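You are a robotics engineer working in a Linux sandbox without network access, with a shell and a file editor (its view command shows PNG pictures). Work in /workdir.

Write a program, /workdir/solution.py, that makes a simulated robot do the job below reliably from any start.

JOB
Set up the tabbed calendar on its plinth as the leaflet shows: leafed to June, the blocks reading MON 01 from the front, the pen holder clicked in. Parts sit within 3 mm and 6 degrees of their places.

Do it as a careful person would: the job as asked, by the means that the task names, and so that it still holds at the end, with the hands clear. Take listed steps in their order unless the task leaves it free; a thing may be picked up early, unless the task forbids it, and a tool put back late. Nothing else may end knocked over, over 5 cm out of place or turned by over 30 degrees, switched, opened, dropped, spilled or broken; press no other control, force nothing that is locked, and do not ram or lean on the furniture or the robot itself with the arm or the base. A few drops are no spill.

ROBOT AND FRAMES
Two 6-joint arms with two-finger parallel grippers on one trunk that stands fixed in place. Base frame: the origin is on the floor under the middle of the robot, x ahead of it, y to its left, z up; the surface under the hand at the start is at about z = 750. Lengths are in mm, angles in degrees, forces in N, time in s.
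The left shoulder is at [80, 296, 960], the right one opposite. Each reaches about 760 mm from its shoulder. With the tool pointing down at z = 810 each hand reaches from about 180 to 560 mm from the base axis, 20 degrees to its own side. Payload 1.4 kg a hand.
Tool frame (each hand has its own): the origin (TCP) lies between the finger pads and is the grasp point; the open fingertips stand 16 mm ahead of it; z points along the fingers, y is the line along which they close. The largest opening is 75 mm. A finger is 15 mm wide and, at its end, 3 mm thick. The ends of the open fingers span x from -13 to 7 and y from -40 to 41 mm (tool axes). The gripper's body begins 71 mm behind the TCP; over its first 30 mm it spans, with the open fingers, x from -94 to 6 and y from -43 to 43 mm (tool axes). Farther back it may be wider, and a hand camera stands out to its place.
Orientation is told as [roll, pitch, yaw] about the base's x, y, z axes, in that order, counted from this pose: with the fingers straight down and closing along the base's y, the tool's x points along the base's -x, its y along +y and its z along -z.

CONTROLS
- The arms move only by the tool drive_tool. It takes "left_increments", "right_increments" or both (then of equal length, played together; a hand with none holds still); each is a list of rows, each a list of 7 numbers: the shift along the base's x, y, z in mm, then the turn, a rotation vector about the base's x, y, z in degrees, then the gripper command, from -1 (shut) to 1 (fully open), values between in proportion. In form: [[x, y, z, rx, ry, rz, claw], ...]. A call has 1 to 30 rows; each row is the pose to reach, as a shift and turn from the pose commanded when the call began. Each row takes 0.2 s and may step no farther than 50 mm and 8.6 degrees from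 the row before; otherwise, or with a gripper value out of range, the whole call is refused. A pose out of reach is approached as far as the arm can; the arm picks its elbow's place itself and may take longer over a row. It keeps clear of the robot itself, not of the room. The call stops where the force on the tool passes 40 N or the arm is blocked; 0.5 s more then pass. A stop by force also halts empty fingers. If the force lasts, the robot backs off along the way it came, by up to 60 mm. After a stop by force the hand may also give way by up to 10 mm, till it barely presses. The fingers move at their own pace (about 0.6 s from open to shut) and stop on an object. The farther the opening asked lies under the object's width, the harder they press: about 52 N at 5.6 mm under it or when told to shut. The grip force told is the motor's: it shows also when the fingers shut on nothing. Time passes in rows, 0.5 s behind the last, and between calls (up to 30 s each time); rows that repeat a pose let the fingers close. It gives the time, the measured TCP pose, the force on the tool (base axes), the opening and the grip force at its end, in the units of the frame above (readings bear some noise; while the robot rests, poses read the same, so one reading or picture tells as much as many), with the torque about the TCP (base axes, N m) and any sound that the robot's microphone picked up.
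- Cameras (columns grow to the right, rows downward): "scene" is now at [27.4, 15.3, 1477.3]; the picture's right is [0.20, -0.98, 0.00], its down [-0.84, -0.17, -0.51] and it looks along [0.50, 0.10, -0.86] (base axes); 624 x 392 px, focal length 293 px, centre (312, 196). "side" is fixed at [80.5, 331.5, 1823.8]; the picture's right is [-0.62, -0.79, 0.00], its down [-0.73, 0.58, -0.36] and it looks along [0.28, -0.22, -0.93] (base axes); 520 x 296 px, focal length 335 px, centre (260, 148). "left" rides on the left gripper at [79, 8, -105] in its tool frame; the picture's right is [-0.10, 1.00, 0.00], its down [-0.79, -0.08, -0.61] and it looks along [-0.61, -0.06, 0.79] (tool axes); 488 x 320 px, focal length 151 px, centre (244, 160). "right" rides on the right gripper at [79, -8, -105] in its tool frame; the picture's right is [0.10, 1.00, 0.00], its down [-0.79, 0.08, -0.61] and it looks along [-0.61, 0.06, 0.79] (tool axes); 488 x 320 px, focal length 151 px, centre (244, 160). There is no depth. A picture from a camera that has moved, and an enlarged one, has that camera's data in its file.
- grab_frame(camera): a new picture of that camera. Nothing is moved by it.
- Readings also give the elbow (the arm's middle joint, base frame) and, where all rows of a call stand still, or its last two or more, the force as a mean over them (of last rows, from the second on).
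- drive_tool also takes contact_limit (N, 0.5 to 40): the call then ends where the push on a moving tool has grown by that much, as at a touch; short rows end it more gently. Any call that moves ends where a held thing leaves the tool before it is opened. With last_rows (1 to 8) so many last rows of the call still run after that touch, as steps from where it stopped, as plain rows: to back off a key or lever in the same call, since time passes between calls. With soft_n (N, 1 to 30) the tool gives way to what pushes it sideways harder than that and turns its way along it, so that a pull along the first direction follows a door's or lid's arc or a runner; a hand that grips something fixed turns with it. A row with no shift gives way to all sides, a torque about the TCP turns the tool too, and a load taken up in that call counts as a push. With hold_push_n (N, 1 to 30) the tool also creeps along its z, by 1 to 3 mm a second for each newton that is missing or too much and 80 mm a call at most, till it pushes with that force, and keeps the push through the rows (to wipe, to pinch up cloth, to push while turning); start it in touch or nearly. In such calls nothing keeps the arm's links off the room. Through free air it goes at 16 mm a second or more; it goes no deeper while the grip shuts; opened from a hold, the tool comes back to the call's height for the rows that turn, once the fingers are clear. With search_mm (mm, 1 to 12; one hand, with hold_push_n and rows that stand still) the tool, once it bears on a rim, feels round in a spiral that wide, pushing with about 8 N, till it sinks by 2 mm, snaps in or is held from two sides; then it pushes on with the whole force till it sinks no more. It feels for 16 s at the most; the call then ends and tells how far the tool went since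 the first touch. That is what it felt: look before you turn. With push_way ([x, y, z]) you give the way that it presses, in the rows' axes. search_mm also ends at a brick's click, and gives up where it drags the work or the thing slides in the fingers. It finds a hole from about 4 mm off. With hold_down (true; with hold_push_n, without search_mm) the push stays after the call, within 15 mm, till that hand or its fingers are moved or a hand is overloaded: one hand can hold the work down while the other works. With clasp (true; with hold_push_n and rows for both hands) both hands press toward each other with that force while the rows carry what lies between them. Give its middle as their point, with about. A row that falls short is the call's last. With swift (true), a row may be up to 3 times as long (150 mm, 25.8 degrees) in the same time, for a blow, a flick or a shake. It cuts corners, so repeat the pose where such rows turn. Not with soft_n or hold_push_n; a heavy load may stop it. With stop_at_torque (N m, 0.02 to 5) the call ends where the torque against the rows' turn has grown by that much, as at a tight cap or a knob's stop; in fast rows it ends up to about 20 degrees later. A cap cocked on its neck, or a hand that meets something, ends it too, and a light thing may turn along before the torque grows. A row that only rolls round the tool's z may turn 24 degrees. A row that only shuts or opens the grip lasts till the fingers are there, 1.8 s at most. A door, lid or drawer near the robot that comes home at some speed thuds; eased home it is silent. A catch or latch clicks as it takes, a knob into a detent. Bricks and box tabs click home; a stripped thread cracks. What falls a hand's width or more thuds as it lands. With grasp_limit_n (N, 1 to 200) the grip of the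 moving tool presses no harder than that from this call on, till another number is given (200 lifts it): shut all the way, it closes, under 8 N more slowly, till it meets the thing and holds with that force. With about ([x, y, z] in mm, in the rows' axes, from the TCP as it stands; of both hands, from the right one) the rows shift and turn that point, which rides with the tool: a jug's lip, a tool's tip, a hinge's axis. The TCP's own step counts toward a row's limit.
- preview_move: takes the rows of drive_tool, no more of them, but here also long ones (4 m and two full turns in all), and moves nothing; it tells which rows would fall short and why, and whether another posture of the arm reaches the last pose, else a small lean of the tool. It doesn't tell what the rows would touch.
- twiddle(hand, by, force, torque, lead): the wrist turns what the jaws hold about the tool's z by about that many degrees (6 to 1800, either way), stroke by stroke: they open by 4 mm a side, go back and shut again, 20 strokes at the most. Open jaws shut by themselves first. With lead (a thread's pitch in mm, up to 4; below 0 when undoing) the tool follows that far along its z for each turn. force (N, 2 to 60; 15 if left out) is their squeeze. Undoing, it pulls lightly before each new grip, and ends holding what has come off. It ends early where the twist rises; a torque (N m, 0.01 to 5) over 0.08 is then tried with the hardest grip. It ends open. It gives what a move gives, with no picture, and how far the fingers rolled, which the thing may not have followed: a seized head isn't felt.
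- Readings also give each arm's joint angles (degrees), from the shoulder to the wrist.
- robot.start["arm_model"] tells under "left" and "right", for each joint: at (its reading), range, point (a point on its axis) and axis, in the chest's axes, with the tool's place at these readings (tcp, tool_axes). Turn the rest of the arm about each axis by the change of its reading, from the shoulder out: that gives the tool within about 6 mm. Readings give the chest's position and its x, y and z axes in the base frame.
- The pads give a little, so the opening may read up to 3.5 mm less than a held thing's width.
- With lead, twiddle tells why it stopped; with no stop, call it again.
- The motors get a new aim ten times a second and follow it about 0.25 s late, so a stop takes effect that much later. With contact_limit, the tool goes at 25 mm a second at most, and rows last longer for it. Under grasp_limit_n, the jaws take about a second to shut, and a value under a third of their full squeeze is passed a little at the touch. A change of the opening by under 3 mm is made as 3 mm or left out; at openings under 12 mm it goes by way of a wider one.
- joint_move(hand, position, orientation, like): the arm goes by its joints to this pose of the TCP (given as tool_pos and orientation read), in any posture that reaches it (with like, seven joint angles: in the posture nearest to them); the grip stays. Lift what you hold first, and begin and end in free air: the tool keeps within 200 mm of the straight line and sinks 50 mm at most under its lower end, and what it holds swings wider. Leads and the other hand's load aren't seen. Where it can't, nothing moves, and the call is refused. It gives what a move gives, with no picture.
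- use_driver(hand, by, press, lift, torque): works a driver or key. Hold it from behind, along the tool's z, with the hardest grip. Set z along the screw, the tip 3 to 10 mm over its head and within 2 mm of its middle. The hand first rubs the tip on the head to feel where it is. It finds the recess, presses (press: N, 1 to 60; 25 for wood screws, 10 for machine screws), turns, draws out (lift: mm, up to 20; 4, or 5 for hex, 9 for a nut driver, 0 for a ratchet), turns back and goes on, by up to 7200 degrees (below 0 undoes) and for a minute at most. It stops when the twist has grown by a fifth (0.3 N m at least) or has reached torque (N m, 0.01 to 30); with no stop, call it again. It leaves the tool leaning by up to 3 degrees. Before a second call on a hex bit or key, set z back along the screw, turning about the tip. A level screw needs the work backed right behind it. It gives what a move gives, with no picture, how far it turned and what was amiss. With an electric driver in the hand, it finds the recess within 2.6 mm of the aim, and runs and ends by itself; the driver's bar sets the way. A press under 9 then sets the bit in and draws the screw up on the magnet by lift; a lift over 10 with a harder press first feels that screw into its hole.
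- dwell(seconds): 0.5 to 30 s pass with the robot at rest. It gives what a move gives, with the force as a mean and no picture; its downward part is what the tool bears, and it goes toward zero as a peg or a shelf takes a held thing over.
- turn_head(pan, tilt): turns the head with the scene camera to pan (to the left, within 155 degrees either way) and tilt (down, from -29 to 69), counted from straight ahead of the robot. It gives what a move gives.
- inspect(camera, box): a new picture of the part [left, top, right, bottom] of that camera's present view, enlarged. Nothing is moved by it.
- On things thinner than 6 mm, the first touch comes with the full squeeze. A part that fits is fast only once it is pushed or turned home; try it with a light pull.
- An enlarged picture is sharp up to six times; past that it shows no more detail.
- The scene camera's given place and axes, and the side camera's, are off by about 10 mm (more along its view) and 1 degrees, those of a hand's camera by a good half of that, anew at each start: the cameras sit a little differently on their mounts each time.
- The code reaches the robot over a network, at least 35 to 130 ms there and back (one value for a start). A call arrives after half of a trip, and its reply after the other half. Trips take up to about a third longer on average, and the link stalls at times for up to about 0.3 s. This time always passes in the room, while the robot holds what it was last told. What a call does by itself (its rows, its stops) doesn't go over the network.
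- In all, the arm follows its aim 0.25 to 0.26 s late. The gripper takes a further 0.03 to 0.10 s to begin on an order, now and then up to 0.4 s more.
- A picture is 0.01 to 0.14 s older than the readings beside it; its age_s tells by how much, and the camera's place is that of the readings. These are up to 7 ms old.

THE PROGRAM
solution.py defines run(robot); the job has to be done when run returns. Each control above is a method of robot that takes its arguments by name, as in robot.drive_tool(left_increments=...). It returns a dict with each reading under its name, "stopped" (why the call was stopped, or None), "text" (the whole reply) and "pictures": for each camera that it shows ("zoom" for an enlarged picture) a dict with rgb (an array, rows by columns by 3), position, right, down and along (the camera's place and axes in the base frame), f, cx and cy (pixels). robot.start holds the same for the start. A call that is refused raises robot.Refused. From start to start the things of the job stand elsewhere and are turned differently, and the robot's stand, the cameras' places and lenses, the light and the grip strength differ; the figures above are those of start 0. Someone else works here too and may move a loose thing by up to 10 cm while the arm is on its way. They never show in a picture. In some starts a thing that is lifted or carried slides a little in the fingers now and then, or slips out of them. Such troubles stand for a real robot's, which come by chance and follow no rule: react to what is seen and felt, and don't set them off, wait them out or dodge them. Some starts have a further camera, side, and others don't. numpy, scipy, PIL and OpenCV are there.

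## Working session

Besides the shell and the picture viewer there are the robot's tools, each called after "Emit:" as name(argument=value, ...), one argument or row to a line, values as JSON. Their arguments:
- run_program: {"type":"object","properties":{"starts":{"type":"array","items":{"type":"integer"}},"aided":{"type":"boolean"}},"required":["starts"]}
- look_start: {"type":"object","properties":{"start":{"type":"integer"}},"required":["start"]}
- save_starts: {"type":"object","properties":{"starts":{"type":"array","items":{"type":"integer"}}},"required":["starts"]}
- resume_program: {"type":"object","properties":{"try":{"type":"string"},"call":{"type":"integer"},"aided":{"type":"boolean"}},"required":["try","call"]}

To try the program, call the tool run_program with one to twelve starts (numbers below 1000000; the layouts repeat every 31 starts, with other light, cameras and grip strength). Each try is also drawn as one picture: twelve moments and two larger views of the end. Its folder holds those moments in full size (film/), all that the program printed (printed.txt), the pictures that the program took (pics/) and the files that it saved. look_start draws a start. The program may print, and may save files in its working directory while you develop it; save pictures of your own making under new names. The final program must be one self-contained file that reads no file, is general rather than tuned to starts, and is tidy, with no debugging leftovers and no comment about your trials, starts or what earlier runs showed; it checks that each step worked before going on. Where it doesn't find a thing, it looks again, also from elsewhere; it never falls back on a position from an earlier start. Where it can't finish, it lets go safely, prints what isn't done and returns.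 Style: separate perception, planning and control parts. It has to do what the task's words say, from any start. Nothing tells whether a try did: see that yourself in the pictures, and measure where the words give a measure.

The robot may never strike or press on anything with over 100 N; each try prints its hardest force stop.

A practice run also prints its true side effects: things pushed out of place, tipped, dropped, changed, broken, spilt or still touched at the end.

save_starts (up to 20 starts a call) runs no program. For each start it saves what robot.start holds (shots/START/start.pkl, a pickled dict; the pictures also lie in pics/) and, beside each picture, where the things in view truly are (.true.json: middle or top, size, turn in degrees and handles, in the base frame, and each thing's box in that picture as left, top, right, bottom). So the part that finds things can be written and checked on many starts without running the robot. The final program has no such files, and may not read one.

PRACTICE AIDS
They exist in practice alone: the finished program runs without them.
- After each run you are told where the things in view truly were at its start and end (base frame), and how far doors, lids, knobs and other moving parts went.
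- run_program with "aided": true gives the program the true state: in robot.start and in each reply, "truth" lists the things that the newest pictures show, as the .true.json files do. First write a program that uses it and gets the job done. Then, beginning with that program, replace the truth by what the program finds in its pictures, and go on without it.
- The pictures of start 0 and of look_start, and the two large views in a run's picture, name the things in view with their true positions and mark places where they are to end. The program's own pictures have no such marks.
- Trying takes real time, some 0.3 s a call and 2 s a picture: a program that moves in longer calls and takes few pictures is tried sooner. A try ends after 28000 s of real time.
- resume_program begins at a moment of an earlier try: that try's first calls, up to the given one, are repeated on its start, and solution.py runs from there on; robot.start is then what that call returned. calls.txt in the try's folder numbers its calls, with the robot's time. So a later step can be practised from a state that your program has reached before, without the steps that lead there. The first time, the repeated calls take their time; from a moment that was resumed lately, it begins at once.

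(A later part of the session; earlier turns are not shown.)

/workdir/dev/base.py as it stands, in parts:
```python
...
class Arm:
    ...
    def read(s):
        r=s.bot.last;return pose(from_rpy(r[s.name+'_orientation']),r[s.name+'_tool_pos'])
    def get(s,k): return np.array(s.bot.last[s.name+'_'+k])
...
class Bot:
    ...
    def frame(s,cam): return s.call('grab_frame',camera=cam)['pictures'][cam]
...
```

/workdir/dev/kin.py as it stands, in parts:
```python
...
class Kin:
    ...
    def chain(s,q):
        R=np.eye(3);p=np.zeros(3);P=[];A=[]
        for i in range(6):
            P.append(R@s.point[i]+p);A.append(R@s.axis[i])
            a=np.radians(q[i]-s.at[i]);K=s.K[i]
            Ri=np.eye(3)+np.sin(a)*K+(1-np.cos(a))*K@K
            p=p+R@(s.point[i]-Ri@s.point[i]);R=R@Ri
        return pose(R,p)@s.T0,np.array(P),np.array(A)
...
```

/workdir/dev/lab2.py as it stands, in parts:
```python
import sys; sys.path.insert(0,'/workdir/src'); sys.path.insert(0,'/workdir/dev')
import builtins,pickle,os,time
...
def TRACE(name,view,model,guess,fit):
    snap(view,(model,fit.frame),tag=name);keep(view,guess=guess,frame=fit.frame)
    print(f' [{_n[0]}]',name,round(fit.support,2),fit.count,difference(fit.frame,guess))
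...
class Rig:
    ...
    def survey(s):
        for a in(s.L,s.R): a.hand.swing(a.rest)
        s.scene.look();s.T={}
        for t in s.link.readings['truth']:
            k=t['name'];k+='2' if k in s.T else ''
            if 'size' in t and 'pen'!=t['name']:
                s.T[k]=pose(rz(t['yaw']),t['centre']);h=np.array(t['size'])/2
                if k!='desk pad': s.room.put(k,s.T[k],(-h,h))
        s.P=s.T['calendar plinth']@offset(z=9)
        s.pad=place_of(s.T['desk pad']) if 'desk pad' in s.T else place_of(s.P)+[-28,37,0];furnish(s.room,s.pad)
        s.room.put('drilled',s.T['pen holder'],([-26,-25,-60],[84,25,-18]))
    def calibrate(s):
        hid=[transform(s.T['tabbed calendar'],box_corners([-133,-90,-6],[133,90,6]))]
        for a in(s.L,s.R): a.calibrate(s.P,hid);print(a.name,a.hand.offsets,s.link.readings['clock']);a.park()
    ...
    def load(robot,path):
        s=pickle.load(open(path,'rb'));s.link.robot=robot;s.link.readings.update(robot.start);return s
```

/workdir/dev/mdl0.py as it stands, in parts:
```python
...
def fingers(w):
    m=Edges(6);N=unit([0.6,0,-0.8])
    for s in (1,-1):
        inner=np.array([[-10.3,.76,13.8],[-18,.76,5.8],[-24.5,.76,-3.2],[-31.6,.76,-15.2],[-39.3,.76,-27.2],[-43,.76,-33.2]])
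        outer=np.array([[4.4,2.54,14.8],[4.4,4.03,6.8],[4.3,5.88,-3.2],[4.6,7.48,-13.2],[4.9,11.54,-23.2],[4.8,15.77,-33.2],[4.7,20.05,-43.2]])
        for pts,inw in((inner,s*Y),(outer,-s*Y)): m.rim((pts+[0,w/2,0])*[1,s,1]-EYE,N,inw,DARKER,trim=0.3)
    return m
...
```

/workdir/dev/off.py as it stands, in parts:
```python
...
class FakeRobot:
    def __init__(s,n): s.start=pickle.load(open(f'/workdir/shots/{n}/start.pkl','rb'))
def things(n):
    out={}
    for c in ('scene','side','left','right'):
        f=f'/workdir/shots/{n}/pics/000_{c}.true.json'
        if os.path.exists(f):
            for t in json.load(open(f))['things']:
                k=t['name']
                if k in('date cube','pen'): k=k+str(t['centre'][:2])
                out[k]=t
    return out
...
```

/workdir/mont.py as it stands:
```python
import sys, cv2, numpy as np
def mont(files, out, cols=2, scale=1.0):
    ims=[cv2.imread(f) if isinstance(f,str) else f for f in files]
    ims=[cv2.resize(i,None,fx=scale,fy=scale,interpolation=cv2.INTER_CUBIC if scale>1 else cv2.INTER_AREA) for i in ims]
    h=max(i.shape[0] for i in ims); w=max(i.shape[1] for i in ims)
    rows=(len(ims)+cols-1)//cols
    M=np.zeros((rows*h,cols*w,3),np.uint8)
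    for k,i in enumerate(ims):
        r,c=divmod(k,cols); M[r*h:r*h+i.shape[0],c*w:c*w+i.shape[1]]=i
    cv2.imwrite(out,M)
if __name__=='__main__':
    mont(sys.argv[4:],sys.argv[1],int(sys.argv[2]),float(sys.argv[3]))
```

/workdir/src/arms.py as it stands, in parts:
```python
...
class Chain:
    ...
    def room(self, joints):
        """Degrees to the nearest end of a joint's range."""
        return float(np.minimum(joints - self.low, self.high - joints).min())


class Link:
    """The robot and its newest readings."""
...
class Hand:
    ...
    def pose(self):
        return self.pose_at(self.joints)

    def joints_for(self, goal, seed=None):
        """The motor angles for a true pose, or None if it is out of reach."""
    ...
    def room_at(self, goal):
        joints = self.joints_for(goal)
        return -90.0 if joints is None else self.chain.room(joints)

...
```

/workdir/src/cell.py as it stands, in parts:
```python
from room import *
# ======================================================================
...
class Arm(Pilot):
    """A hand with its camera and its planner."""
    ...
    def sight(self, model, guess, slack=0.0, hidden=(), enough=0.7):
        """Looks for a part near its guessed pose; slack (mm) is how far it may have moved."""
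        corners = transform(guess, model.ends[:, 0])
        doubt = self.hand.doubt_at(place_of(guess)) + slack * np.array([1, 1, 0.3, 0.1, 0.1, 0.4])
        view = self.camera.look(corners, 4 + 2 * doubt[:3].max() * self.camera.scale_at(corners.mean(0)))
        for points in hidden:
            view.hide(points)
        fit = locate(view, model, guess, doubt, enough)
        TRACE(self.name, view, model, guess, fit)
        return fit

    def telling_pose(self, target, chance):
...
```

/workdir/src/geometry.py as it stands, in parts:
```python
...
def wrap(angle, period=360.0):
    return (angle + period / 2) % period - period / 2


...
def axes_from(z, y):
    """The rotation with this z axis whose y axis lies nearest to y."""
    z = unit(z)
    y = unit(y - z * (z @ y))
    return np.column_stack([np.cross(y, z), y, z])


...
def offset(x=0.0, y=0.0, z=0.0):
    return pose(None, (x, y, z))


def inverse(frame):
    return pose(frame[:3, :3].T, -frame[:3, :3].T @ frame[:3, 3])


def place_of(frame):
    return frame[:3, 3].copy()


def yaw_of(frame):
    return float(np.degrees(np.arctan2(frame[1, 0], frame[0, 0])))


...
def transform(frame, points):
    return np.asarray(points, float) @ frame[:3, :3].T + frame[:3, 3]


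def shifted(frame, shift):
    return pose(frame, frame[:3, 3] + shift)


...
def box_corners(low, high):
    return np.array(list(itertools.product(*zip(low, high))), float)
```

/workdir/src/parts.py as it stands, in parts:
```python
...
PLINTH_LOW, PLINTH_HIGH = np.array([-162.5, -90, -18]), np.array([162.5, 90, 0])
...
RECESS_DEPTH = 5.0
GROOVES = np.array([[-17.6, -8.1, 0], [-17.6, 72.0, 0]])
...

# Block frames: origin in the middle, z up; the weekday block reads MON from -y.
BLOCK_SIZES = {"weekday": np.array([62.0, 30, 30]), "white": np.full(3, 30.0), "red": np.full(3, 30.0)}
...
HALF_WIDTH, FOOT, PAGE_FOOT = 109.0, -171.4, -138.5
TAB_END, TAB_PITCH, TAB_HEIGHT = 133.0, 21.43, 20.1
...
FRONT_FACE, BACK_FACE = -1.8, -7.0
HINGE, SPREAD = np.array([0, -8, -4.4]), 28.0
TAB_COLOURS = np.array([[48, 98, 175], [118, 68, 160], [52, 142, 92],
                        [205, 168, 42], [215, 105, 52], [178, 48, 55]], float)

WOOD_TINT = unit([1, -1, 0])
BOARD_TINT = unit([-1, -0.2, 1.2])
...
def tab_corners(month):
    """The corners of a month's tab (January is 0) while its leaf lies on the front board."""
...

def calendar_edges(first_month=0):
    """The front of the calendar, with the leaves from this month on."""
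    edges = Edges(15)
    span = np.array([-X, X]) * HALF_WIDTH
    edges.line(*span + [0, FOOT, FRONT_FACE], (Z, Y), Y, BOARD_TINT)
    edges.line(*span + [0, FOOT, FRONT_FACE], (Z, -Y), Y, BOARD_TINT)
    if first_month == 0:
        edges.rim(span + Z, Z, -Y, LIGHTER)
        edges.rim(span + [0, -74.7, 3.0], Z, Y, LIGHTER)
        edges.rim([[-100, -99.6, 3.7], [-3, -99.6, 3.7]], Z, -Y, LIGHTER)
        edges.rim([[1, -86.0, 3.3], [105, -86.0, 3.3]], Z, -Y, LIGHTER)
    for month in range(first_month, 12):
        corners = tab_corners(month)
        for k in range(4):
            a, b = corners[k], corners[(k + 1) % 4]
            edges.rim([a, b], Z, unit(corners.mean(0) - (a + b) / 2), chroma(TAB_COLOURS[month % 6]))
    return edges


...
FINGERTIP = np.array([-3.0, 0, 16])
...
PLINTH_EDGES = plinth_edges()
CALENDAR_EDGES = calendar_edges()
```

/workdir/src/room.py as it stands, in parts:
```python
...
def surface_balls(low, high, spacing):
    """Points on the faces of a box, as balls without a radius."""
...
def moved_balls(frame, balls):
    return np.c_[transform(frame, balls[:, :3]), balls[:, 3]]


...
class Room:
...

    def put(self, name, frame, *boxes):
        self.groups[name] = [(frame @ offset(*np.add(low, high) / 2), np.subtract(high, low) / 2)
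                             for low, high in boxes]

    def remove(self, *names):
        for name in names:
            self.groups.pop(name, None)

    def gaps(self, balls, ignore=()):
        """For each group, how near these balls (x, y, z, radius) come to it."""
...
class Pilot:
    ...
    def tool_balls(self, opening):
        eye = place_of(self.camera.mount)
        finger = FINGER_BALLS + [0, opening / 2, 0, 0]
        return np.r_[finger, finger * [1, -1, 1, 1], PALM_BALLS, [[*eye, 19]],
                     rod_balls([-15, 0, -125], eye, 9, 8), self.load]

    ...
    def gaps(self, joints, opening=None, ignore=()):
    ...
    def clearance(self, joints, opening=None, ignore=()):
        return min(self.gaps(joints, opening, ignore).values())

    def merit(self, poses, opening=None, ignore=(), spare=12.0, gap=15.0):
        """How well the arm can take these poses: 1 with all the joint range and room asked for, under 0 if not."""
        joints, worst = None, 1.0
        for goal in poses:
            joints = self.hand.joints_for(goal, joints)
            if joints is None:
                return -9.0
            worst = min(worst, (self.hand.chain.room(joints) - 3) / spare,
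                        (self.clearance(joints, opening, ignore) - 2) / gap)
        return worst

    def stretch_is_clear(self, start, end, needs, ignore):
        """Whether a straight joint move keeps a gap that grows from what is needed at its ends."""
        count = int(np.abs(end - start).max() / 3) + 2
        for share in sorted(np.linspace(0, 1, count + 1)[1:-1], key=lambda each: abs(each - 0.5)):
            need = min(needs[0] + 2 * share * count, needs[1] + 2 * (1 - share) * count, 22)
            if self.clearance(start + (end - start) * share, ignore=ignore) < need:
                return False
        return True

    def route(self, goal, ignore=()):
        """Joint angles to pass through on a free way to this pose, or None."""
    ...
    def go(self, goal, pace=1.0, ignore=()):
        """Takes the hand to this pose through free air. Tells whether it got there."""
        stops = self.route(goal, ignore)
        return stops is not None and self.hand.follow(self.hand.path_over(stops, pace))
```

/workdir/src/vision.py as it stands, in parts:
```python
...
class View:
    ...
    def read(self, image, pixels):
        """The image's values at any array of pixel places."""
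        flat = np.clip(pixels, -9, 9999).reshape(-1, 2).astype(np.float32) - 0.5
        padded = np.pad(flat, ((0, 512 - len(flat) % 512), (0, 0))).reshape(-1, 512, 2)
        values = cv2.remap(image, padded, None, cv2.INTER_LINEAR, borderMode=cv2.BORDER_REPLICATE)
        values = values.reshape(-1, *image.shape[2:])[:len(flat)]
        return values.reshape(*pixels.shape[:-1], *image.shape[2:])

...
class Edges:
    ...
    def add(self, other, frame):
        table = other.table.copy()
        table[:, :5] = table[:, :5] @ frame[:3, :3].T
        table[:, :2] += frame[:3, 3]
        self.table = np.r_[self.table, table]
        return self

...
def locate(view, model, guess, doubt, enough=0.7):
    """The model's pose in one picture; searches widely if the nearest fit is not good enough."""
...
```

```bash
cd /workdir && python3 - <<'E'
s=open('/workdir/src/parts.py').read()
s=s.replace('''TAB_COLOURS = np''','''CALENDAR_BOX = ([-TAB_END, FOOT, BACK_FACE], [TAB_END, 7, 5])
BACK_BOARD_BOX = ([-TAB_END, FOOT - HINGE[1], -8], [TAB_END, 0, 1])
BACK_BOARD = offset(*HINGE) @ pose(rx(SPREAD))
STANDING = offset(*GROOVES[0] - RECESS_DEPTH * Z) @ pose(rx(90 - SPREAD / 2)) @ offset(0, -FOOT, 3)
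TENT_CORNERS = np.r_[box_corners(*CALENDAR_BOX), transform(BACK_BOARD, box_corners(*BACK_BOARD_BOX))]
JUNE = 5
TAB_COLOURS = np''')
s=s.replace("CALENDAR_EDGES = calendar_edges()","CALENDAR_EDGES = [calendar_edges(month) for month in range(JUNE + 1)]")
open('/workdir/src/parts.py','w').write(s)
s=open('/workdir/src/room.py').read()
s=s.replace('''    def put(self, name, frame, *boxes):
        self.groups[name] = [(frame @ offset(*np.add(low, high) / 2), np.subtract(high, low) / 2)
                             for low, high in boxes]
''','''    def add(self, name, frame, *boxes):
        self.groups.setdefault(name, []).extend(
            (frame @ offset(*np.add(low, high) / 2), np.subtract(high, low) / 2) for low, high in boxes)

    def put(self, name, frame, *boxes):
        self.remove(name)
        self.add(name, frame, *boxes)
''')
s=s.replace('''    def stretch_is_clear(''','''    def best(self, options, poses_of=lambda goal: [goal], **terms):
        """The first of the options with full merit, else the one with the most; None if none will do."""
        chosen, most = None, 0.0
        for option in options:
            merit = self.merit(poses_of(option), **terms)
            if merit > most:
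                chosen, most = option, merit
            if most >= 1:
                break
        return chosen

    def viewpoint(self, target, eyes):
        """A free pose with the camera at one of these places, and the target just clear of the fingers."""
        options = []
        for eye in eyes:
            cameras = [pose(axes_from(target - eye, 0.01 * X - Z) @ rz(roll) @ rx(-26), eye) for roll in range(0, 360, 15)]
            options += sorted((camera @ inverse(self.camera.mount) for camera in cameras), key=self.hand.room_at)[:-7:-1]
        return self.best(options, spare=15, gap=28)

    def stretch_is_clear(''')
s=s.replace('''            worst = min(worst, (self.hand.chain.room(joints) - 3) / spare,
                        (self.clearance(joints, opening, ignore) - 2) / gap)
''','''            worst = min(worst, (self.hand.chain.room(joints) - 3) / spare,
                        (self.clearance(joints, opening, ignore) - 2) / gap)
            if worst < 0:
                break
''')
s=s.replace('''        stops = self.route(goal, ignore)
        return''','''        stops = None if goal is None else self.route(goal, ignore)
        return''')
open('/workdir/src/room.py','w').write(s)
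s=open('/workdir/src/cell.py').read()
s=s.replace('''        fit = locate(view, model, guess, doubt, enough)
        TRACE(self.name, view, model, guess, fit)
        return fit
''','''        return locate(view, model, guess, doubt, enough)
''')
open('/workdir/src/cell.py','w').write(s)
E
cat > src/plans.py <<'E'
from room import *
# ======================================================================
# Planning: where things stand, and how the hands take and move them
# ======================================================================


class Layout(Room):
    """The poses of the things on the desk, kept together with the room that they take up."""

    def __init__(self):
        super().__init__()
        self.poses = {}
        self.put("trunk", np.eye(4), ([-200, -170, 0], [110, 170, 1600]))

    def __getitem__(self, name):
        return self.poses[name]

    def note(self, name, frame):
        self.poses[name] = frame
        self.put(name, frame, *SHAPES[name])

    def note_pad(self, frame):
        """Also closes the desk round the pad: the leaflet behind it, and the odds and ends beside it."""
        self.poses["pad"] = frame
        self.put("desk", frame, ([-1500, -900, -700], [1500, 900, 0]))
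        self.put("surroundings", frame, ([-1500, 205, 0], [1500, 900, 40]), ([500, -170, 0], [1500, 900, 45]),
                 ([-900, -70, 0], [-650, 900, 325]))
        self.put("leaflet", frame @ offset(0, 175, -5) @ pose(rx(-25)), ([-170, 0, 0], [330, 200, 340]))

    def note_standing(self, frame):
        self.note("calendar", frame)
        self.add("calendar", frame @ BACK_BOARD, BACK_BOARD_BOX)


def balls_of(name, grip, spacing=20):
    """A thing as balls in the tool frame, when the tool has this pose in the thing's frame."""
    return moved_balls(inverse(grip), np.concatenate([surface_balls(*box, spacing) for box in SHAPES[name]]))


def tip_at(rotation, place):
    return pose(rotation, place - rotation @ FINGERTIP)


def foot_grip(dip):
    """The left hand on the calendar's lower edge, coming from its left and so many degrees from above."""
    return tip_at(rx(-dip) @ rz(-40) @ axes_from(Y, -Z), np.array([-55, FOOT + 22, -4.4]))


def ring_grip(x=10.0, y=-2.0, z=-1.0, slant=50.0, lean=35.0):
    """The right hand on the calendar's rings, coming from the right; x, y and z place its fingertips."""
    return tip_at(rx(lean) @ rz(-slant) @ axes_from(-Y, Z), np.array([x, y, z]))


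RING_LOOKS = (ring_grip(20, -50, -3, 15, 85) @ offset(z=-150), ring_grip(50, 20, 70))
RING_APPROACH = (ring_grip(30, 40, 20), ring_grip(10, 25))


def handover_poses():
    """Poses of the calendar in which the left hand may offer it."""
    for height, y, x in itertools.product((960, 1000), (0, 50, -40), (420, 460)):
        yield pose(rz(-140) @ ry(20), [x, y, height]) @ offset(y=85)


def leaf_pose(month, angle, beside=0.0, yaw=25.0):
    """The shut fingers behind a month's tab, in the standing calendar's frame, with its leaf at this angle."""
    side = 1 - 2 * (month % 2)
    pitch = np.interp(angle, (20, 90), (20, 12))
    rotation = STANDING[:3, :3].T @ axes_from(rz(-side * yaw) @ ry(-side * pitch) @ X * -side, side * Z)
    touch = [np.interp(angle, (0, 50, 90, 166), values)
             for values in ((4.5, 4.5, -22, -23), (0, 5 * side, 5 * side, 0), (-4, -4, -2, -2))]
    tab = rx(-angle) @ [side * (TAB_END - 1 + beside), tab_corners(month)[:, 1].mean(), 2]
    return pose(rotation, tab - rotation @ touch)


def rib_grip(way):
    """A fingertip in each of the plinth's grooves."""
    return tip_at(rz(way) @ TOOL_DOWN, GROOVES.mean(0) * Y - RECESS_DEPTH * Z)
E
python3 - <<'E'
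s=open('/workdir/src/parts.py').read()
s=s.replace('''WOOD_TINT =''','''# Holder, pen and rack frames: origin in the middle of the underside, z up.
SHAPES = {"plinth": [(PLINTH_LOW, PLINTH_HIGH)], "calendar": [CALENDAR_BOX],
          "riser": [([-80, -140, -45], [80, -25, BACK_FACE - 1])],
          "rack": [([-55, -25, 0], [55, 25, 34])],
          "holder": [([-12, -12, 0], [12, 12, 14]), ([-9, -9, 14], [9, 9, 56])],
          "pen": [([-5, -5, 0], [5, 5, 134])],
          **{name: [(-size / 2, size / 2)] for name, size in BLOCK_SIZES.items()}}

WOOD_TINT =''')
open('/workdir/src/parts.py','w').write(s)
s=open('/workdir/src/cell.py').read()
s=s.replace('from room import *','from plans import *')
open('/workdir/src/cell.py','w').write(s)
E
cat > dev/offroom.py <<'E'
import sys; sys.path.insert(0,'/workdir/src')
import pickle,os,json
from cell import *
np.set_printoptions(precision=1,suppress=True,linewidth=200)
class FakeRobot:
    def __init__(s,n): s.start=pickle.load(open(f'/workdir/shots/{n}/start.pkl','rb'))
def truths(n):
    out=[]
    for c in ('scene','side','left','right'):
        f=f'/workdir/shots/{n}/pics/000_{c}.true.json'
        if os.path.exists(f):
            for t in json.load(open(f))['things']:
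                if not any(o['name']==t['name'] and o['centre']==t['centre'] for o in out): out.append(t)
    return out
def fill(lay,ts):
    cubes=['white','red'];F=lambda t,dz=0:pose(rz(t['yaw']),np.array(t['centre'])+[0,0,dz])
    for t in ts:
        n=t['name']
        if n=='calendar plinth': lay.note('plinth',F(t,9))
        if n=='tabbed calendar': C=F(t)@offset(0,81.5,1);lay.note('calendar',C);lay.note('riser',C)
        if n=='date cube' and cubes: lay.note(cubes.pop(0),F(t))
        if n=='weekday block': lay.note('weekday',F(t))
        if n=='pen holder': lay.note('holder',F(t,-28));lay.note('rack',F(t,-52)@offset(28))
        if n=='desk pen': lay.note('pen',F(t,-67))
    lay.note_pad(lay['rack']@offset(-300,-100,0))
_lk=Link(FakeRobot(0))
def world(n):
    lay=Layout();fill(lay,truths(n));L,R=Arm(_lk,'left',lay),Arm(_lk,'right',lay);L.other,R.other=R,L
    for a in(L,R): put(a,a.rest)
    return lay,L,R
def put(a,T):
    h=a.hand;j=h.joints_for(T);r=h.link.readings;r[a.name+'_tool_pos']=T[:3,3];r[a.name+'_orientation']=Rotation.from_matrix(T[:3,:3]@TOOL_DOWN).as_euler('xyz',degrees=True);r[a.name+'_joint angles']=np.insert(j,2,0)
E
cat > /tmp/t.py <<'E'
from offroom import *
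for n in range(20):
    lay,L,R=world(n);ts={t['name']:t for t in truths(n)}
    P=lay['plinth']
    if abs(wrap(yaw_of(P)+90))>40: P=pose(rz(-90),place_of(P));lay.note('plinth',P)
    out=[n,np.array(ts['desk pad']['centre'][:2])-place_of(lay['pad'])[:2] if 'desk pad' in ts else None]
    C=lay['calendar']
    out+=['pick',round(L.merit([C@pose(rx(20)@rz(60)@TOOL_DOWN,[-30,-150,150])]),1),round(L.merit([C@shifted(foot_grip(28),d) for d in([-30,-70,56],[-20,-45,-4],[0,0,-4],[0,0,90])],32,('calendar',)),1)]
    lay.remove('calendar')
    for i,H in enumerate(handover_poses()):
        m=(L.merit([H@foot_grip(0),H@foot_grip(0)@offset(z=-70)],40),R.merit([H@g for g in RING_LOOKS+RING_APPROACH+(ring_grip(),)],50))
        if min(m)>=1: break
    out+=['H',i,np.round(m,1)]
    C=P@STANDING;out+=['place',round(R.merit([shifted(C@ring_grip(),[0,0,z]) for z in(0,60)]+[C@ring_grip()@offset(z=-50)],34),1)]
    put(R,shifted(C@ring_grip(),[0,0,20]));out+=['view',L.viewpoint(transform(P,[-30,10,45]),[transform(P,[-240,-170,190])]) is not None];put(R,R.rest)
    lay.note_standing(C)
    for yaw in(25,35,45):
        out+=[yaw,np.array([(L if m%2 else R).merit([C@leaf_pose(m,a,b,yaw) for a,b in((25,45),(-6,28),(-6,0),(20,0),(50,0),(90,0),(140,0),(195,0),(180,40))],0,('calendar',)) for m in range(5)])]
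    print(*out)
E
time ./py /tmp/t.py
```

```text
0 [0. 0.] pick 1.0 -9.0 H 11 [0.7 0.6] place 1.0 view True 25 [-0.5 -0.1 -0.4  0.6 -0.2] 35 [-0.3 -0.1  0.   1.   0.2] 45 [ 0.8 -0.1  1.   1.   1. ]
1 [2. 0.] pick 1.0 -0.6 H 11 [0.7 0.6] place 1.0 view True 25 [-0.  -0.1  0.6  0.7  0.7] 35 [ 0.3 -0.1  1.   1.   1. ] 45 [ 0.1 -0.1  0.8  1.   1. ]
2 [-2.  0.] pick 1.0 -0.6 H 11 [0.7 0.6] place 1.0 view True 25 [-1.1 -0.1 -0.4  1.  -0.2] 35 [-0.3 -0.1 -0.1  1.  -0.1] 45 [ 0.4 -0.1  0.8  1.   0.9]
3 [2. 0.] pick 1.0 -0.6 H 11 [0.7 0.6] place 1.0 view True 25 [-0.4 -0.1 -0.3  1.  -0.4] 35 [-0.3 -0.1  0.   1.   0. ] 45 [ 0.7 -0.1  1.   1.   1. ]
4 None pick 1.0 -0.6 H 11 [0.7 0.6] place 1.0 view True 25 [-0.7 -0.  -0.4  1.  -0.3] 35 [-0.3 -0.1 -0.   1.   0.1] 45 [ 0.8 -0.1  1.   1.   1. ]
5 [2. 1.] pick 1.0 -0.0 H 11 [0.7 0.6] place 1.0 view True 25 [-0.4 -0.  -0.4  0.7 -0.3] 35 [-0.3 -0.1  0.   1.   0.1] 45 [ 0.8 -0.1  1.   1.   1. ]
6 [0. 0.] pick 1.0 -0.6 H 11 [0.7 0.6] place 1.0 view True 25 [-0.5 -0.  -0.3  1.  -0.2] 35 [-0.3 -0.1  0.1  1.   0.2] 45 [ 0.8 -0.1  1.   1.   1. ]
7 [1. 0.] pick 1.0 -0.6 H 11 [0.7 0.6] place 1.0 view True 25 [-0.4 -0.1 -0.4  1.  -0.3] 35 [-0.3 -0.1  0.   1.   0.1] 45 [ 0.7 -0.1  1.   1.   1. ]
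8 [1. 1.] pick 1.0 -0.6 H 11 [0.7 0.6] place 1.0 view True 25 [-0.9 -0.  -0.4  1.  -0.3] 35 [-0.3 -0.1  0.   1.   0.1] 45 [ 0.6 -0.1  0.9  1.   1. ]
9 [-2.  0.] pick 1.0 -0.6 H 11 [0.7 0.6] place 1.0 view True 25 [-0.6 -0.  -0.3  1.  -0.1] 35 [-0.3 -0.1  0.2  1.   0.3] 45 [ 0.7 -0.1  1.   0.9  1. ]
10 None pick 1.0 -0.6 H 11 [0.7 0.6] place 1.0 view True 25 [-0.5 -0.  -0.3  0.9 -0.2] 35 [-0.3 -0.1  0.1  1.   0.2] 45 [ 0.8 -0.1  1.   1.   1. ]
11 [0. 0.] pick 1.0 -0.6 H 11 [0.7 0.6] place 1.0 view True 25 [-0.5 -0.  -0.3  0.9 -0.2] 35 [-0.3 -0.1  0.1  1.   0.2] 45 [ 0.8 -0.1  1.   1.   1. ]
12 [-1.8 -0.7] pick 1.0 -0.6 H 11 [0.7 0.6] place 1.0 view True 25 [ 0.3 -0.1  0.3  0.8  0.5] 35 [ 0.1 -0.1  0.8  0.9  1. ] 45 [-0.1 -0.1  0.6  0.2  0.9]
13 [0. 0.] pick 1.0 -0.6 H 11 [0.7 0.6] place 1.0 view True 25 [-0.8 -0.  -0.3  1.  -0.2] 35 [-0.3 -0.1  0.1  0.9  0.2] 45 [ 0.  -0.1  0.3  0.6  0.6]
14 [2. 1.] pick 1.0 -0.1 H 11 [0.7 0.6] place 1.0 view True 25 [-0.4 -0.  -0.3  0.7 -0.4] 35 [-0.3 -0.1  0.   1.   0. ] 45 [ 0.7 -0.1  1.   1.   1. ]
15 [-1.  0.] pick 1.0 -0.6 H 11 [0.7 0.6] place 1.0 view True 25 [-0.   0.7  0.2  0.8  0.5] 35 [-9.   0.5 -0.   1.   0.2] 45 [-9.   0.5 -9.   1.   0. ]
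16 [0. 0.] pick 1.0 -0.6 H 11 [0.7 0.6] place 1.0 view True 25 [-0.6 -0.1 -0.3  0.6  0.1] 35 [-0.3 -0.1 -0.2  1.  -0.2] 45 [-0.2 -0.1  0.6  0.7  0.5]
17 [-1.8  0.3] pick 1.0 -0.6 H 11 [0.7 0.6] place 1.0 view True 25 [-0.6 -0.  -0.3  1.  -0.2] 35 [-0.3 -0.1  0.1  1.   0.2] 45 [-0.  -0.1  0.8  1.   1. ]
18 None pick 1.0 -0.6 H 11 [0.7 0.6] place 1.0 view True 25 [-0.5 -0.  -0.3  1.  -0.2] 35 [-0.3 -0.1  0.1  1.   0.2] 45 [ 0.7 -0.1  1.   1.   1. ]
19 [0. 0.] pick 1.0 -0.6 H 11 [0.7 0.6] place 1.0 view True 25 [-0.7 -0.  -0.3  1.  -0.2] 35 [-0.3 -0.1  0.1  1.   0.2] 45 [ 0.8 -0.1  1.   1.   1. ]
real	0m8.766s
user	0m8.796s
sys	0m0.053s
```

```bash
cd /workdir && cat >> dev/offroom.py <<'E'
def why(a,poses,opening=None,ignore=()):
    out=[];j=None
    for T in poses:
        j=a.hand.joints_for(T,j)
        if j is None: out.append('unreach');continue
        g=a.gaps(j,opening,ignore);k=min(g,key=g.get);c=a.hand.chain
        out.append(f"{k}:{g[k]:.0f}/J{np.minimum(j-c.low,c.high-j).argmin()+1}:{c.room(j):.0f}")
    return ' '.join(out)
E
cat > /tmp/t.py <<'E'
from offroom import *
for n in (0,1,13,15,19):
    lay,L,R=world(n);P=lay['plinth'];print(n)
    C=lay['calendar']
    print(' pick',why(L,[C@shifted(foot_grip(28),d) for d in([-30,-70,56],[-20,-45,-4],[0,0,-4],[0,0,90])],32,('calendar',)))
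    lay.remove('calendar')
    H=next(handover_poses());print(' H',why(L,[H@foot_grip(0),H@foot_grip(0)@offset(z=-70)],40),'|',why(R,[H@g for g in RING_LOOKS+RING_APPROACH+(ring_grip(),)],50))
    C=P@STANDING;lay.note_standing(C)
    for m in(0,1):
      for yaw in(25,45):
        print(' ',m,yaw,why(L if m%2 else R,[C@leaf_pose(m,a,b,yaw) for a,b in((25,45),(-6,28),(-6,0),(20,0),(50,0),(90,0),(195,0))],0,('calendar',)))
E
time ./py /tmp/t.py
```

```text
0
 pick unreach desk:-6/J4:10 desk:-6/J4:22 surroundings:45/J4:10
 H trunk:98/J5:13 trunk:137/J5:11 | trunk:48/J4:26 trunk:89/J5:16 pen:69/J5:17 pen:52/J5:21 pen:67/J5:24
  0 25 weekday:29/J4:34 holder:-5/J4:42 rack:-2/J4:41 rack:34/J4:34 trunk:72/J4:28 trunk:46/J3:32 trunk:90/J6:41
  0 45 weekday:27/J4:16 rack:14/J4:24 plinth:14/J4:26 weekday:31/J4:20 trunk:49/J4:16 trunk:28/J3:25 trunk:63/J6:33
  1 25 riser:25/J5:18 riser:1/J5:18 riser:9/J5:19 riser:20/J5:19 riser:64/J5:15 trunk:123/J5:10 leaflet:131/J5:14
  1 45 riser:25/J5:23 riser:-0/J5:29 riser:0/J5:32 riser:20/J5:29 riser:63/J5:24 trunk:88/J3:20 trunk:124/J5:32
1
 pick desk:54/J4:14 desk:-6/J5:25 desk:-6/J5:21 surroundings:48/J5:21
 H trunk:98/J5:13 trunk:137/J5:11 | trunk:48/J4:26 trunk:89/J5:16 pen:74/J5:17 pen:65/J5:21 pen:83/J5:24
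  0 25 white:27/J4:25 rack:2/J4:33 rack:5/J4:32 white:23/J4:25 white:65/J4:20 trunk:52/J3:19 trunk:79/J6:41
  0 45 weekday:30/J4:5 white:6/J4:14 white:11/J4:15 white:22/J4:9 trunk:49/J4:7 trunk:28/J3:13 trunk:62/J6:33
  1 25 riser:25/J5:17 riser:-0/J5:19 riser:5/J5:20 riser:20/J5:19 riser:63/J5:15 trunk:103/J5:11 leaflet:127/J5:15
  1 45 riser:25/J5:25 riser:-0/J5:31 riser:-0/J5:34 riser:20/J5:32 riser:63/J3:21 trunk:84/J3:16 trunk:108/J5:34
13
 pick desk:54/J5:26 desk:-6/J5:22 desk:-6/J5:19 surroundings:75/J5:19
 H trunk:98/J5:13 trunk:137/J5:11 | trunk:48/J4:26 trunk:89/J5:16 pen:105/J5:17 pen:106/J5:21 trunk:98/J5:24
  0 25 weekday:32/J5:18 pen:-9/J5:21 pen:-12/J5:23 rack:34/J5:22 weekday:76/J5:17 trunk:82/J5:13 trunk:112/J5:19
  0 45 weekday:27/J3:20 rack:14/J4:29 plinth:14/J4:23 weekday:32/J3:18 weekday:73/J3:7 trunk:71/J3:4 trunk:91/J5:39
  1 25 riser:25/J3:28 riser:2/J4:36 riser:9/J4:33 riser:20/J4:26 riser:64/J3:20 trunk:60/J3:15 trunk:78/J5:36
  1 45 riser:25/J4:4 riser:-0/J4:13 riser:1/J4:13 riser:20/J4:6 trunk:58/J4:3 trunk:37/J3:7 trunk:66/J6:34
15
 pick desk:54/J5:24 desk:-6/J5:21 desk:-6/J5:19 surroundings:76/J5:19
 H trunk:98/J5:13 trunk:137/J5:11 | trunk:48/J4:26 trunk:89/J5:16 trunk:108/J5:17 pen:101/J5:21 trunk:98/J5:24
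  0 25 weekday:27/J4:8 red:2/J4:17 red:2/J4:16 weekday:34/J4:7 weekday:80/J4:4 trunk:64/J3:3 trunk:86/J6:41
  0 45 unreach unreach unreach unreach unreach unreach trunk:79/J6:32
  1 25 riser:25/J5:18 riser:16/J5:20 riser:17/J5:21 riser:27/J5:20 riser:64/J5:16 trunk:97/J5:12 leaflet:82/J5:16
  1 45 riser:25/J5:27 riser:9/J5:32 riser:15/J5:35 riser:20/J5:33 riser:63/J5:30 trunk:85/J5:29 leaflet:108/J5:35
19
 pick desk:54/J5:19 desk:-6/J5:20 desk:-6/J5:24 riser:77/J5:24
 H trunk:98/J5:13 trunk:137/J5:11 | trunk:48/J4:26 trunk:89/J5:16 trunk:108/J5:17 trunk:110/J5:21 trunk:98/J5:24
  0 25 weekday:33/J5:19 pen:-9/J5:22 pen:-8/J5:24 rack:34/J5:23 weekday:77/J5:20 trunk:103/J5:17 leaflet:127/J5:20
  0 45 weekday:27/J5:33 rack:14/J5:37 plinth:14/J4:40 plinth:34/J4:35 weekday:74/J3:29 trunk:91/J3:23 trunk:125/J5:40
  1 25 riser:25/J5:33 riser:2/J5:35 riser:9/J5:38 riser:20/J5:39 riser:64/J5:38 trunk:70/J3:37 trunk:127/J5:34
  1 45 riser:25/J4:25 riser:-0/J4:33 riser:1/J4:32 riser:20/J4:26 riser:63/J4:21 trunk:57/J3:27 trunk:94/J6:35
real	0m0.742s
user	0m0.899s
sys	0m0.048s
```

```bash
cd /workdir && cat > /tmp/t.py <<'E'
from offroom import *
lay,L,R=world(1);C=lay['calendar']
def fg(psi,dip,x=-55): return tip_at(rx(-dip)@rz(psi)@axes_from(Y,-Z),np.array([x,FOOT+22,-4.4]))
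for psi,dip in((-40,28),(-35,28),(-30,28),(-40,32),(-30,32),(-20,28)):
    T=C@shifted(fg(psi,dip),[0,0,-4]);b=L.tool_balls(32);w=transform(T,b[:,:3])[:,2]-b[:,3]-755;i=np.argsort(w)[:3];print(psi,dip,[(b[k,:3].tolist(),round(w[k],1)) for k in i])
    ms=[]
    for n in range(20):
        la,l,r=world(n);c=la['calendar'];ms.append(min(l.hand.room_at(c@shifted(fg(psi,dip),d)) for d in([-20,-45,-4],[0,0,-4],[0,0,40])))
    print('    ',np.round(ms))
E
./py /tmp/t.py; ls runs/014_start1/pics | grep png | tr '\n' ' '; python3 mont.py /tmp/a.png 2 1.0 runs/014_start1/film/*0[3-6]*.png; ls runs/014_start1/film
```

```text
-40 28 [([-94.0, 43.0, -60.0], np.float64(-6.5)), ([-79.71428571428571, 43.0, -60.0], np.float64(-2.2)), ([-94.0, 43.0, -73.66666666666667], np.float64(-1.6))]
     [10. 21. 19. 19. 20. 16. 19. 21. 19. 20. 21. 21. 22. 19. 15. 19. 18. 19. 19. 20.]
-35 28 [([-94.0, 43.0, -60.0], np.float64(-1.6)), ([-79.71428571428571, 43.0, -60.0], np.float64(2.2)), ([-94.0, 43.0, -73.66666666666667], np.float64(3.6))]
     [22. 21. 21. 21. 21. 22. 21. 21. 21. 21. 21. 21. 22. 18. 21. 21. 24. 21. 21. 24.]
-30 28 [([-94.0, 43.0, -60.0], np.float64(3.2)), ([-79.71428571428571, 43.0, -60.0], np.float64(6.5)), ([-94.0, 43.0, -73.66666666666667], np.float64(8.7))]
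     [22. 22. 16. 22. 21. 22. 22. 22. 17. 22. 22. 22. 22. 12. 22. 22. 23. 22. 22. 23.]
-40 32 [([-94.0, 43.0, -60.0], np.float64(-5.0)), ([-79.71428571428571, 43.0, -60.0], np.float64(-0.1)), ([-94.0, 43.0, -73.66666666666667], np.float64(0.5))]
     [13. 24. 22. 22. 22. 18. 22. 24. 22. 23. 24. 24. 25. 22. 17. 22. 21. 22. 22. 23.]
-30 32 [([-94.0, 43.0, -60.0], np.float64(5.9)), ([-79.71428571428571, 43.0, -60.0], np.float64(9.7)), ([-94.0, 43.0, -73.66666666666667], np.float64(12.2))]
     [26. 25. 17. 25. 23. 26. 25. 25. 19. 25. 25. 25. 26. 13. 25. 25. 26. 25. 25. 25.]
-20 28 [([-94.0, 43.0, -60.0], np.float64(12.5)), ([-10.0, 19.0, 15.0], np.float64(14.1)), ([-79.71428571428571, 43.0, -60.0], np.float64(14.8))]
     [24. 24.  6. 26. 11. 24. 26. 24.  7. 24. 24. 24. 25.  1. 25. 17. 24. 15. 17. 14.]
021_scene.png 023_left.png 029_left.png 031_left.png 035_zoom.png 044_zoom.png 048_right.png 00_26s.png
01_27s.png
02_27s.png
03_35s.png
04_35s.png
05_42s.png
06_42s.png
07_48s.png
08_48s.png
09_57s.png
10_57s.png
11_57s.png
```

```bash
cd /workdir && python3 - <<'E'
s=open('/workdir/src/plans.py').read()
a=s.index('def foot_grip');b=s.index('def ring_grip')
s=s[:a]+'''def foot_grip(slant, dip):
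    """The left hand on the calendar's lower edge, coming so many degrees from its left and from above."""
    return tip_at(rx(-dip) @ rz(-slant) @ axes_from(Y, -Z), np.array([-55, FOOT + 22, -4.4]))


def foot_approach(slant):
    """From the front, till one finger is under the edge that overhangs the riser."""
    return [shifted(foot_grip(slant, FOOT_DIP), away) for away in ([-25, -65, 50], [-15, -45, -4], [0, 0, -4])]


def foot_lift(slant):
    """Up from the riser: the fingers level the calendar with themselves, so it first tips on the riser's edge."""
    grip = foot_approach(slant)[-1]
    lever = transform(grip, FINGERTIP) - [0, -36, BACK_FACE]
    tipped = [shifted(grip, rx(-angle) @ lever - lever) for angle in (10, 20, FOOT_DIP)]
    return tipped + [shifted(tipped[-1], 90 * Z)]


'''+s[b:]
s=s.replace('''class Layout(Room)''','''FOOT_DIP = 30.0


class Layout(Room)''').replace("====\n\n\nFOOT_DIP","====\nFOOT_DIP")
a=s.index('def handover_poses');b=s.index('def rib_grip')
s=s[:a]+'''def handover_poses():
    """Poses of the calendar in which the left hand may offer it."""
    for height, y, x, yaw in itertools.product((960, 1000), (0, 50), (420, 460), (-140, -130)):
        yield pose(rz(yaw) @ ry(20), [x, y, height]) @ offset(y=85)


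def leaf_pose(month, posture, angle, beside=0.0):
    """The shut fingers behind a month's tab, in the standing calendar's frame, with its leaf at this angle."""
    side = 1 - 2 * (month % 2)
    yaw, pitch = (np.interp(angle, (5, 80), ends) for ends in zip(posture, (30, 15)))
    rotation = STANDING[:3, :3].T @ axes_from(rz(-side * yaw) @ ry(-side * pitch) @ X * -side, side * Z)
    touch = [np.interp(angle, (0, 50, 90, 166), values)
             for values in ((4.5, 4.5, -22, -23), (0, 5 * side, 5 * side, 0), (-4, -4, -2, -2))]
    tab = rx(-angle) @ [side * (TAB_END - 1 + beside), tab_corners(month)[:, 1].mean(), 2]
    return pose(rotation, tab - rotation @ touch)


def leaf_stroke(month, posture):
    """The hand's poses for turning one leaf: ready, beside the tab, behind it, over the top and away."""
    behind = np.degrees(10 / tab_corners(month)[:, 1].mean())
    steps = [(22, 45), (behind, 28), *((angle, 0) for angle in np.r_[behind, 4:198:8]), (180, 45)]
    return [leaf_pose(month, posture, *step) for step in steps]


LEAF_POSTURES = [(yaw, pitch) for pitch in (22, 29, 36) for yaw in (35, 45, 25)]


'''+s[b:]
open('/workdir/src/plans.py','w').write(s)
E
cat > /tmp/t.py <<'E'
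from offroom import *
for n in range(20):
    lay,L,R=world(n)
    P=lay['plinth']
    if abs(wrap(yaw_of(P)+90))>40: P=pose(rz(-90),place_of(P));lay.note('plinth',P)
    C=lay['calendar'];out=[n]
    f=lambda s:[C@g for g in foot_approach(s)+foot_lift(s)]
    s=L.best((30,35,25,20),f,opening=32,ignore=('calendar',),gap=2);out+=[s,round(L.merit(f(s),32,('calendar',),gap=2),1)]
    lay.remove('calendar')
    for i,H in enumerate(handover_poses()):
        m=(L.merit([H@foot_grip(s,0),H@foot_grip(s,0)@offset(z=-70)],40,spare=8),R.merit([H@g for g in RING_LOOKS+RING_APPROACH+(ring_grip(),)],50,spare=8))
        if min(m)>=1: break
    out+=['H',i,np.round(m,1)]
    C=P@STANDING
    lay.note_standing(C)
    for m in range(5):
        a=L if m%2 else R;f=lambda p:[C@g for g in leaf_stroke(m,p)]
        p=a.best(LEAF_POSTURES,f,opening=0,ignore=('calendar',),spare=8,gap=9);out+=[p,p and round(a.merit(f(p),0,('calendar',),8,9),1)]
    print(*out)
E
time ./py /tmp/t.py
```

```text
0 30 1.0 H 7 [1. 1.] (45, 22) 1.0 (35, 29) 1.0 (45, 22) 1.0 (35, 22) 1.0 (45, 22) 1.0
1 30 1.0 H 7 [1. 1.] (35, 29) 1.0 (35, 29) 1.0 (35, 22) 1.0 (35, 22) 1.0 (35, 22) 1.0
2 30 1.0 H 7 [1. 1.] (45, 22) 1.0 (35, 29) 1.0 (45, 22) 1.0 (35, 22) 1.0 (45, 22) 1.0
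3 30 1.0 H 7 [1. 1.] (45, 22) 1.0 (35, 29) 1.0 (45, 22) 1.0 (35, 22) 1.0 (45, 22) 1.0
4 30 1.0 H 7 [1. 1.] (45, 22) 1.0 (35, 29) 1.0 (45, 22) 1.0 (35, 22) 1.0 (45, 22) 1.0
5 30 1.0 H 7 [1. 1.] (45, 22) 1.0 (35, 29) 1.0 (45, 22) 1.0 (35, 22) 1.0 (45, 22) 1.0
6 30 1.0 H 7 [1. 1.] (45, 22) 1.0 (35, 29) 1.0 (45, 22) 1.0 (35, 22) 1.0 (45, 22) 1.0
7 30 1.0 H 7 [1. 1.] (45, 22) 1.0 (35, 29) 1.0 (45, 22) 1.0 (35, 22) 1.0 (45, 22) 1.0
8 30 1.0 H 7 [1. 1.] (45, 22) 1.0 (35, 29) 1.0 (45, 22) 1.0 (35, 22) 1.0 (45, 22) 1.0
9 30 1.0 H 7 [1. 1.] (45, 22) 1.0 (35, 29) 1.0 (45, 22) 1.0 (35, 22) 1.0 (45, 22) 1.0
10 30 1.0 H 7 [1. 1.] (45, 22) 1.0 (35, 29) 1.0 (45, 22) 1.0 (35, 22) 1.0 (45, 22) 1.0
11 30 1.0 H 7 [1. 1.] (45, 22) 1.0 (35, 29) 1.0 (45, 22) 1.0 (35, 22) 1.0 (45, 22) 1.0
12 30 1.0 H 7 [1. 1.] (35, 29) 1.0 (35, 29) 1.0 (35, 22) 1.0 (35, 22) 1.0 (35, 22) 1.0
13 30 0.8 H 7 [1. 1.] (45, 22) 1.0 (35, 29) 1.0 (45, 22) 1.0 (35, 22) 1.0 (45, 22) 1.0
14 30 1.0 H 7 [1. 1.] (45, 22) 1.0 (35, 29) 1.0 (45, 22) 1.0 (35, 22) 1.0 (45, 22) 1.0
15 30 1.0 H 7 [1. 1.] None None (35, 22) 1.0 (25, 36) 0.2 (35, 22) 1.0 (25, 36) 0.6
16 30 1.0 H 7 [1. 1.] (45, 36) 1.0 (35, 29) 1.0 (45, 22) 1.0 (35, 22) 1.0 (45, 29) 1.0
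17 30 1.0 H 7 [1. 1.] (45, 29) 1.0 (35, 29) 1.0 (45, 22) 1.0 (35, 22) 1.0 (45, 22) 1.0
18 30 1.0 H 7 [1. 1.] (45, 22) 1.0 (35, 29) 1.0 (45, 22) 1.0 (35, 22) 1.0 (45, 22) 1.0
19 30 1.0 H 7 [1. 1.] (45, 22) 1.0 (35, 29) 1.0 (45, 22) 1.0 (35, 22) 1.0 (45, 22) 1.0
real	0m18.237s
user	0m18.354s
sys	0m0.048s
```

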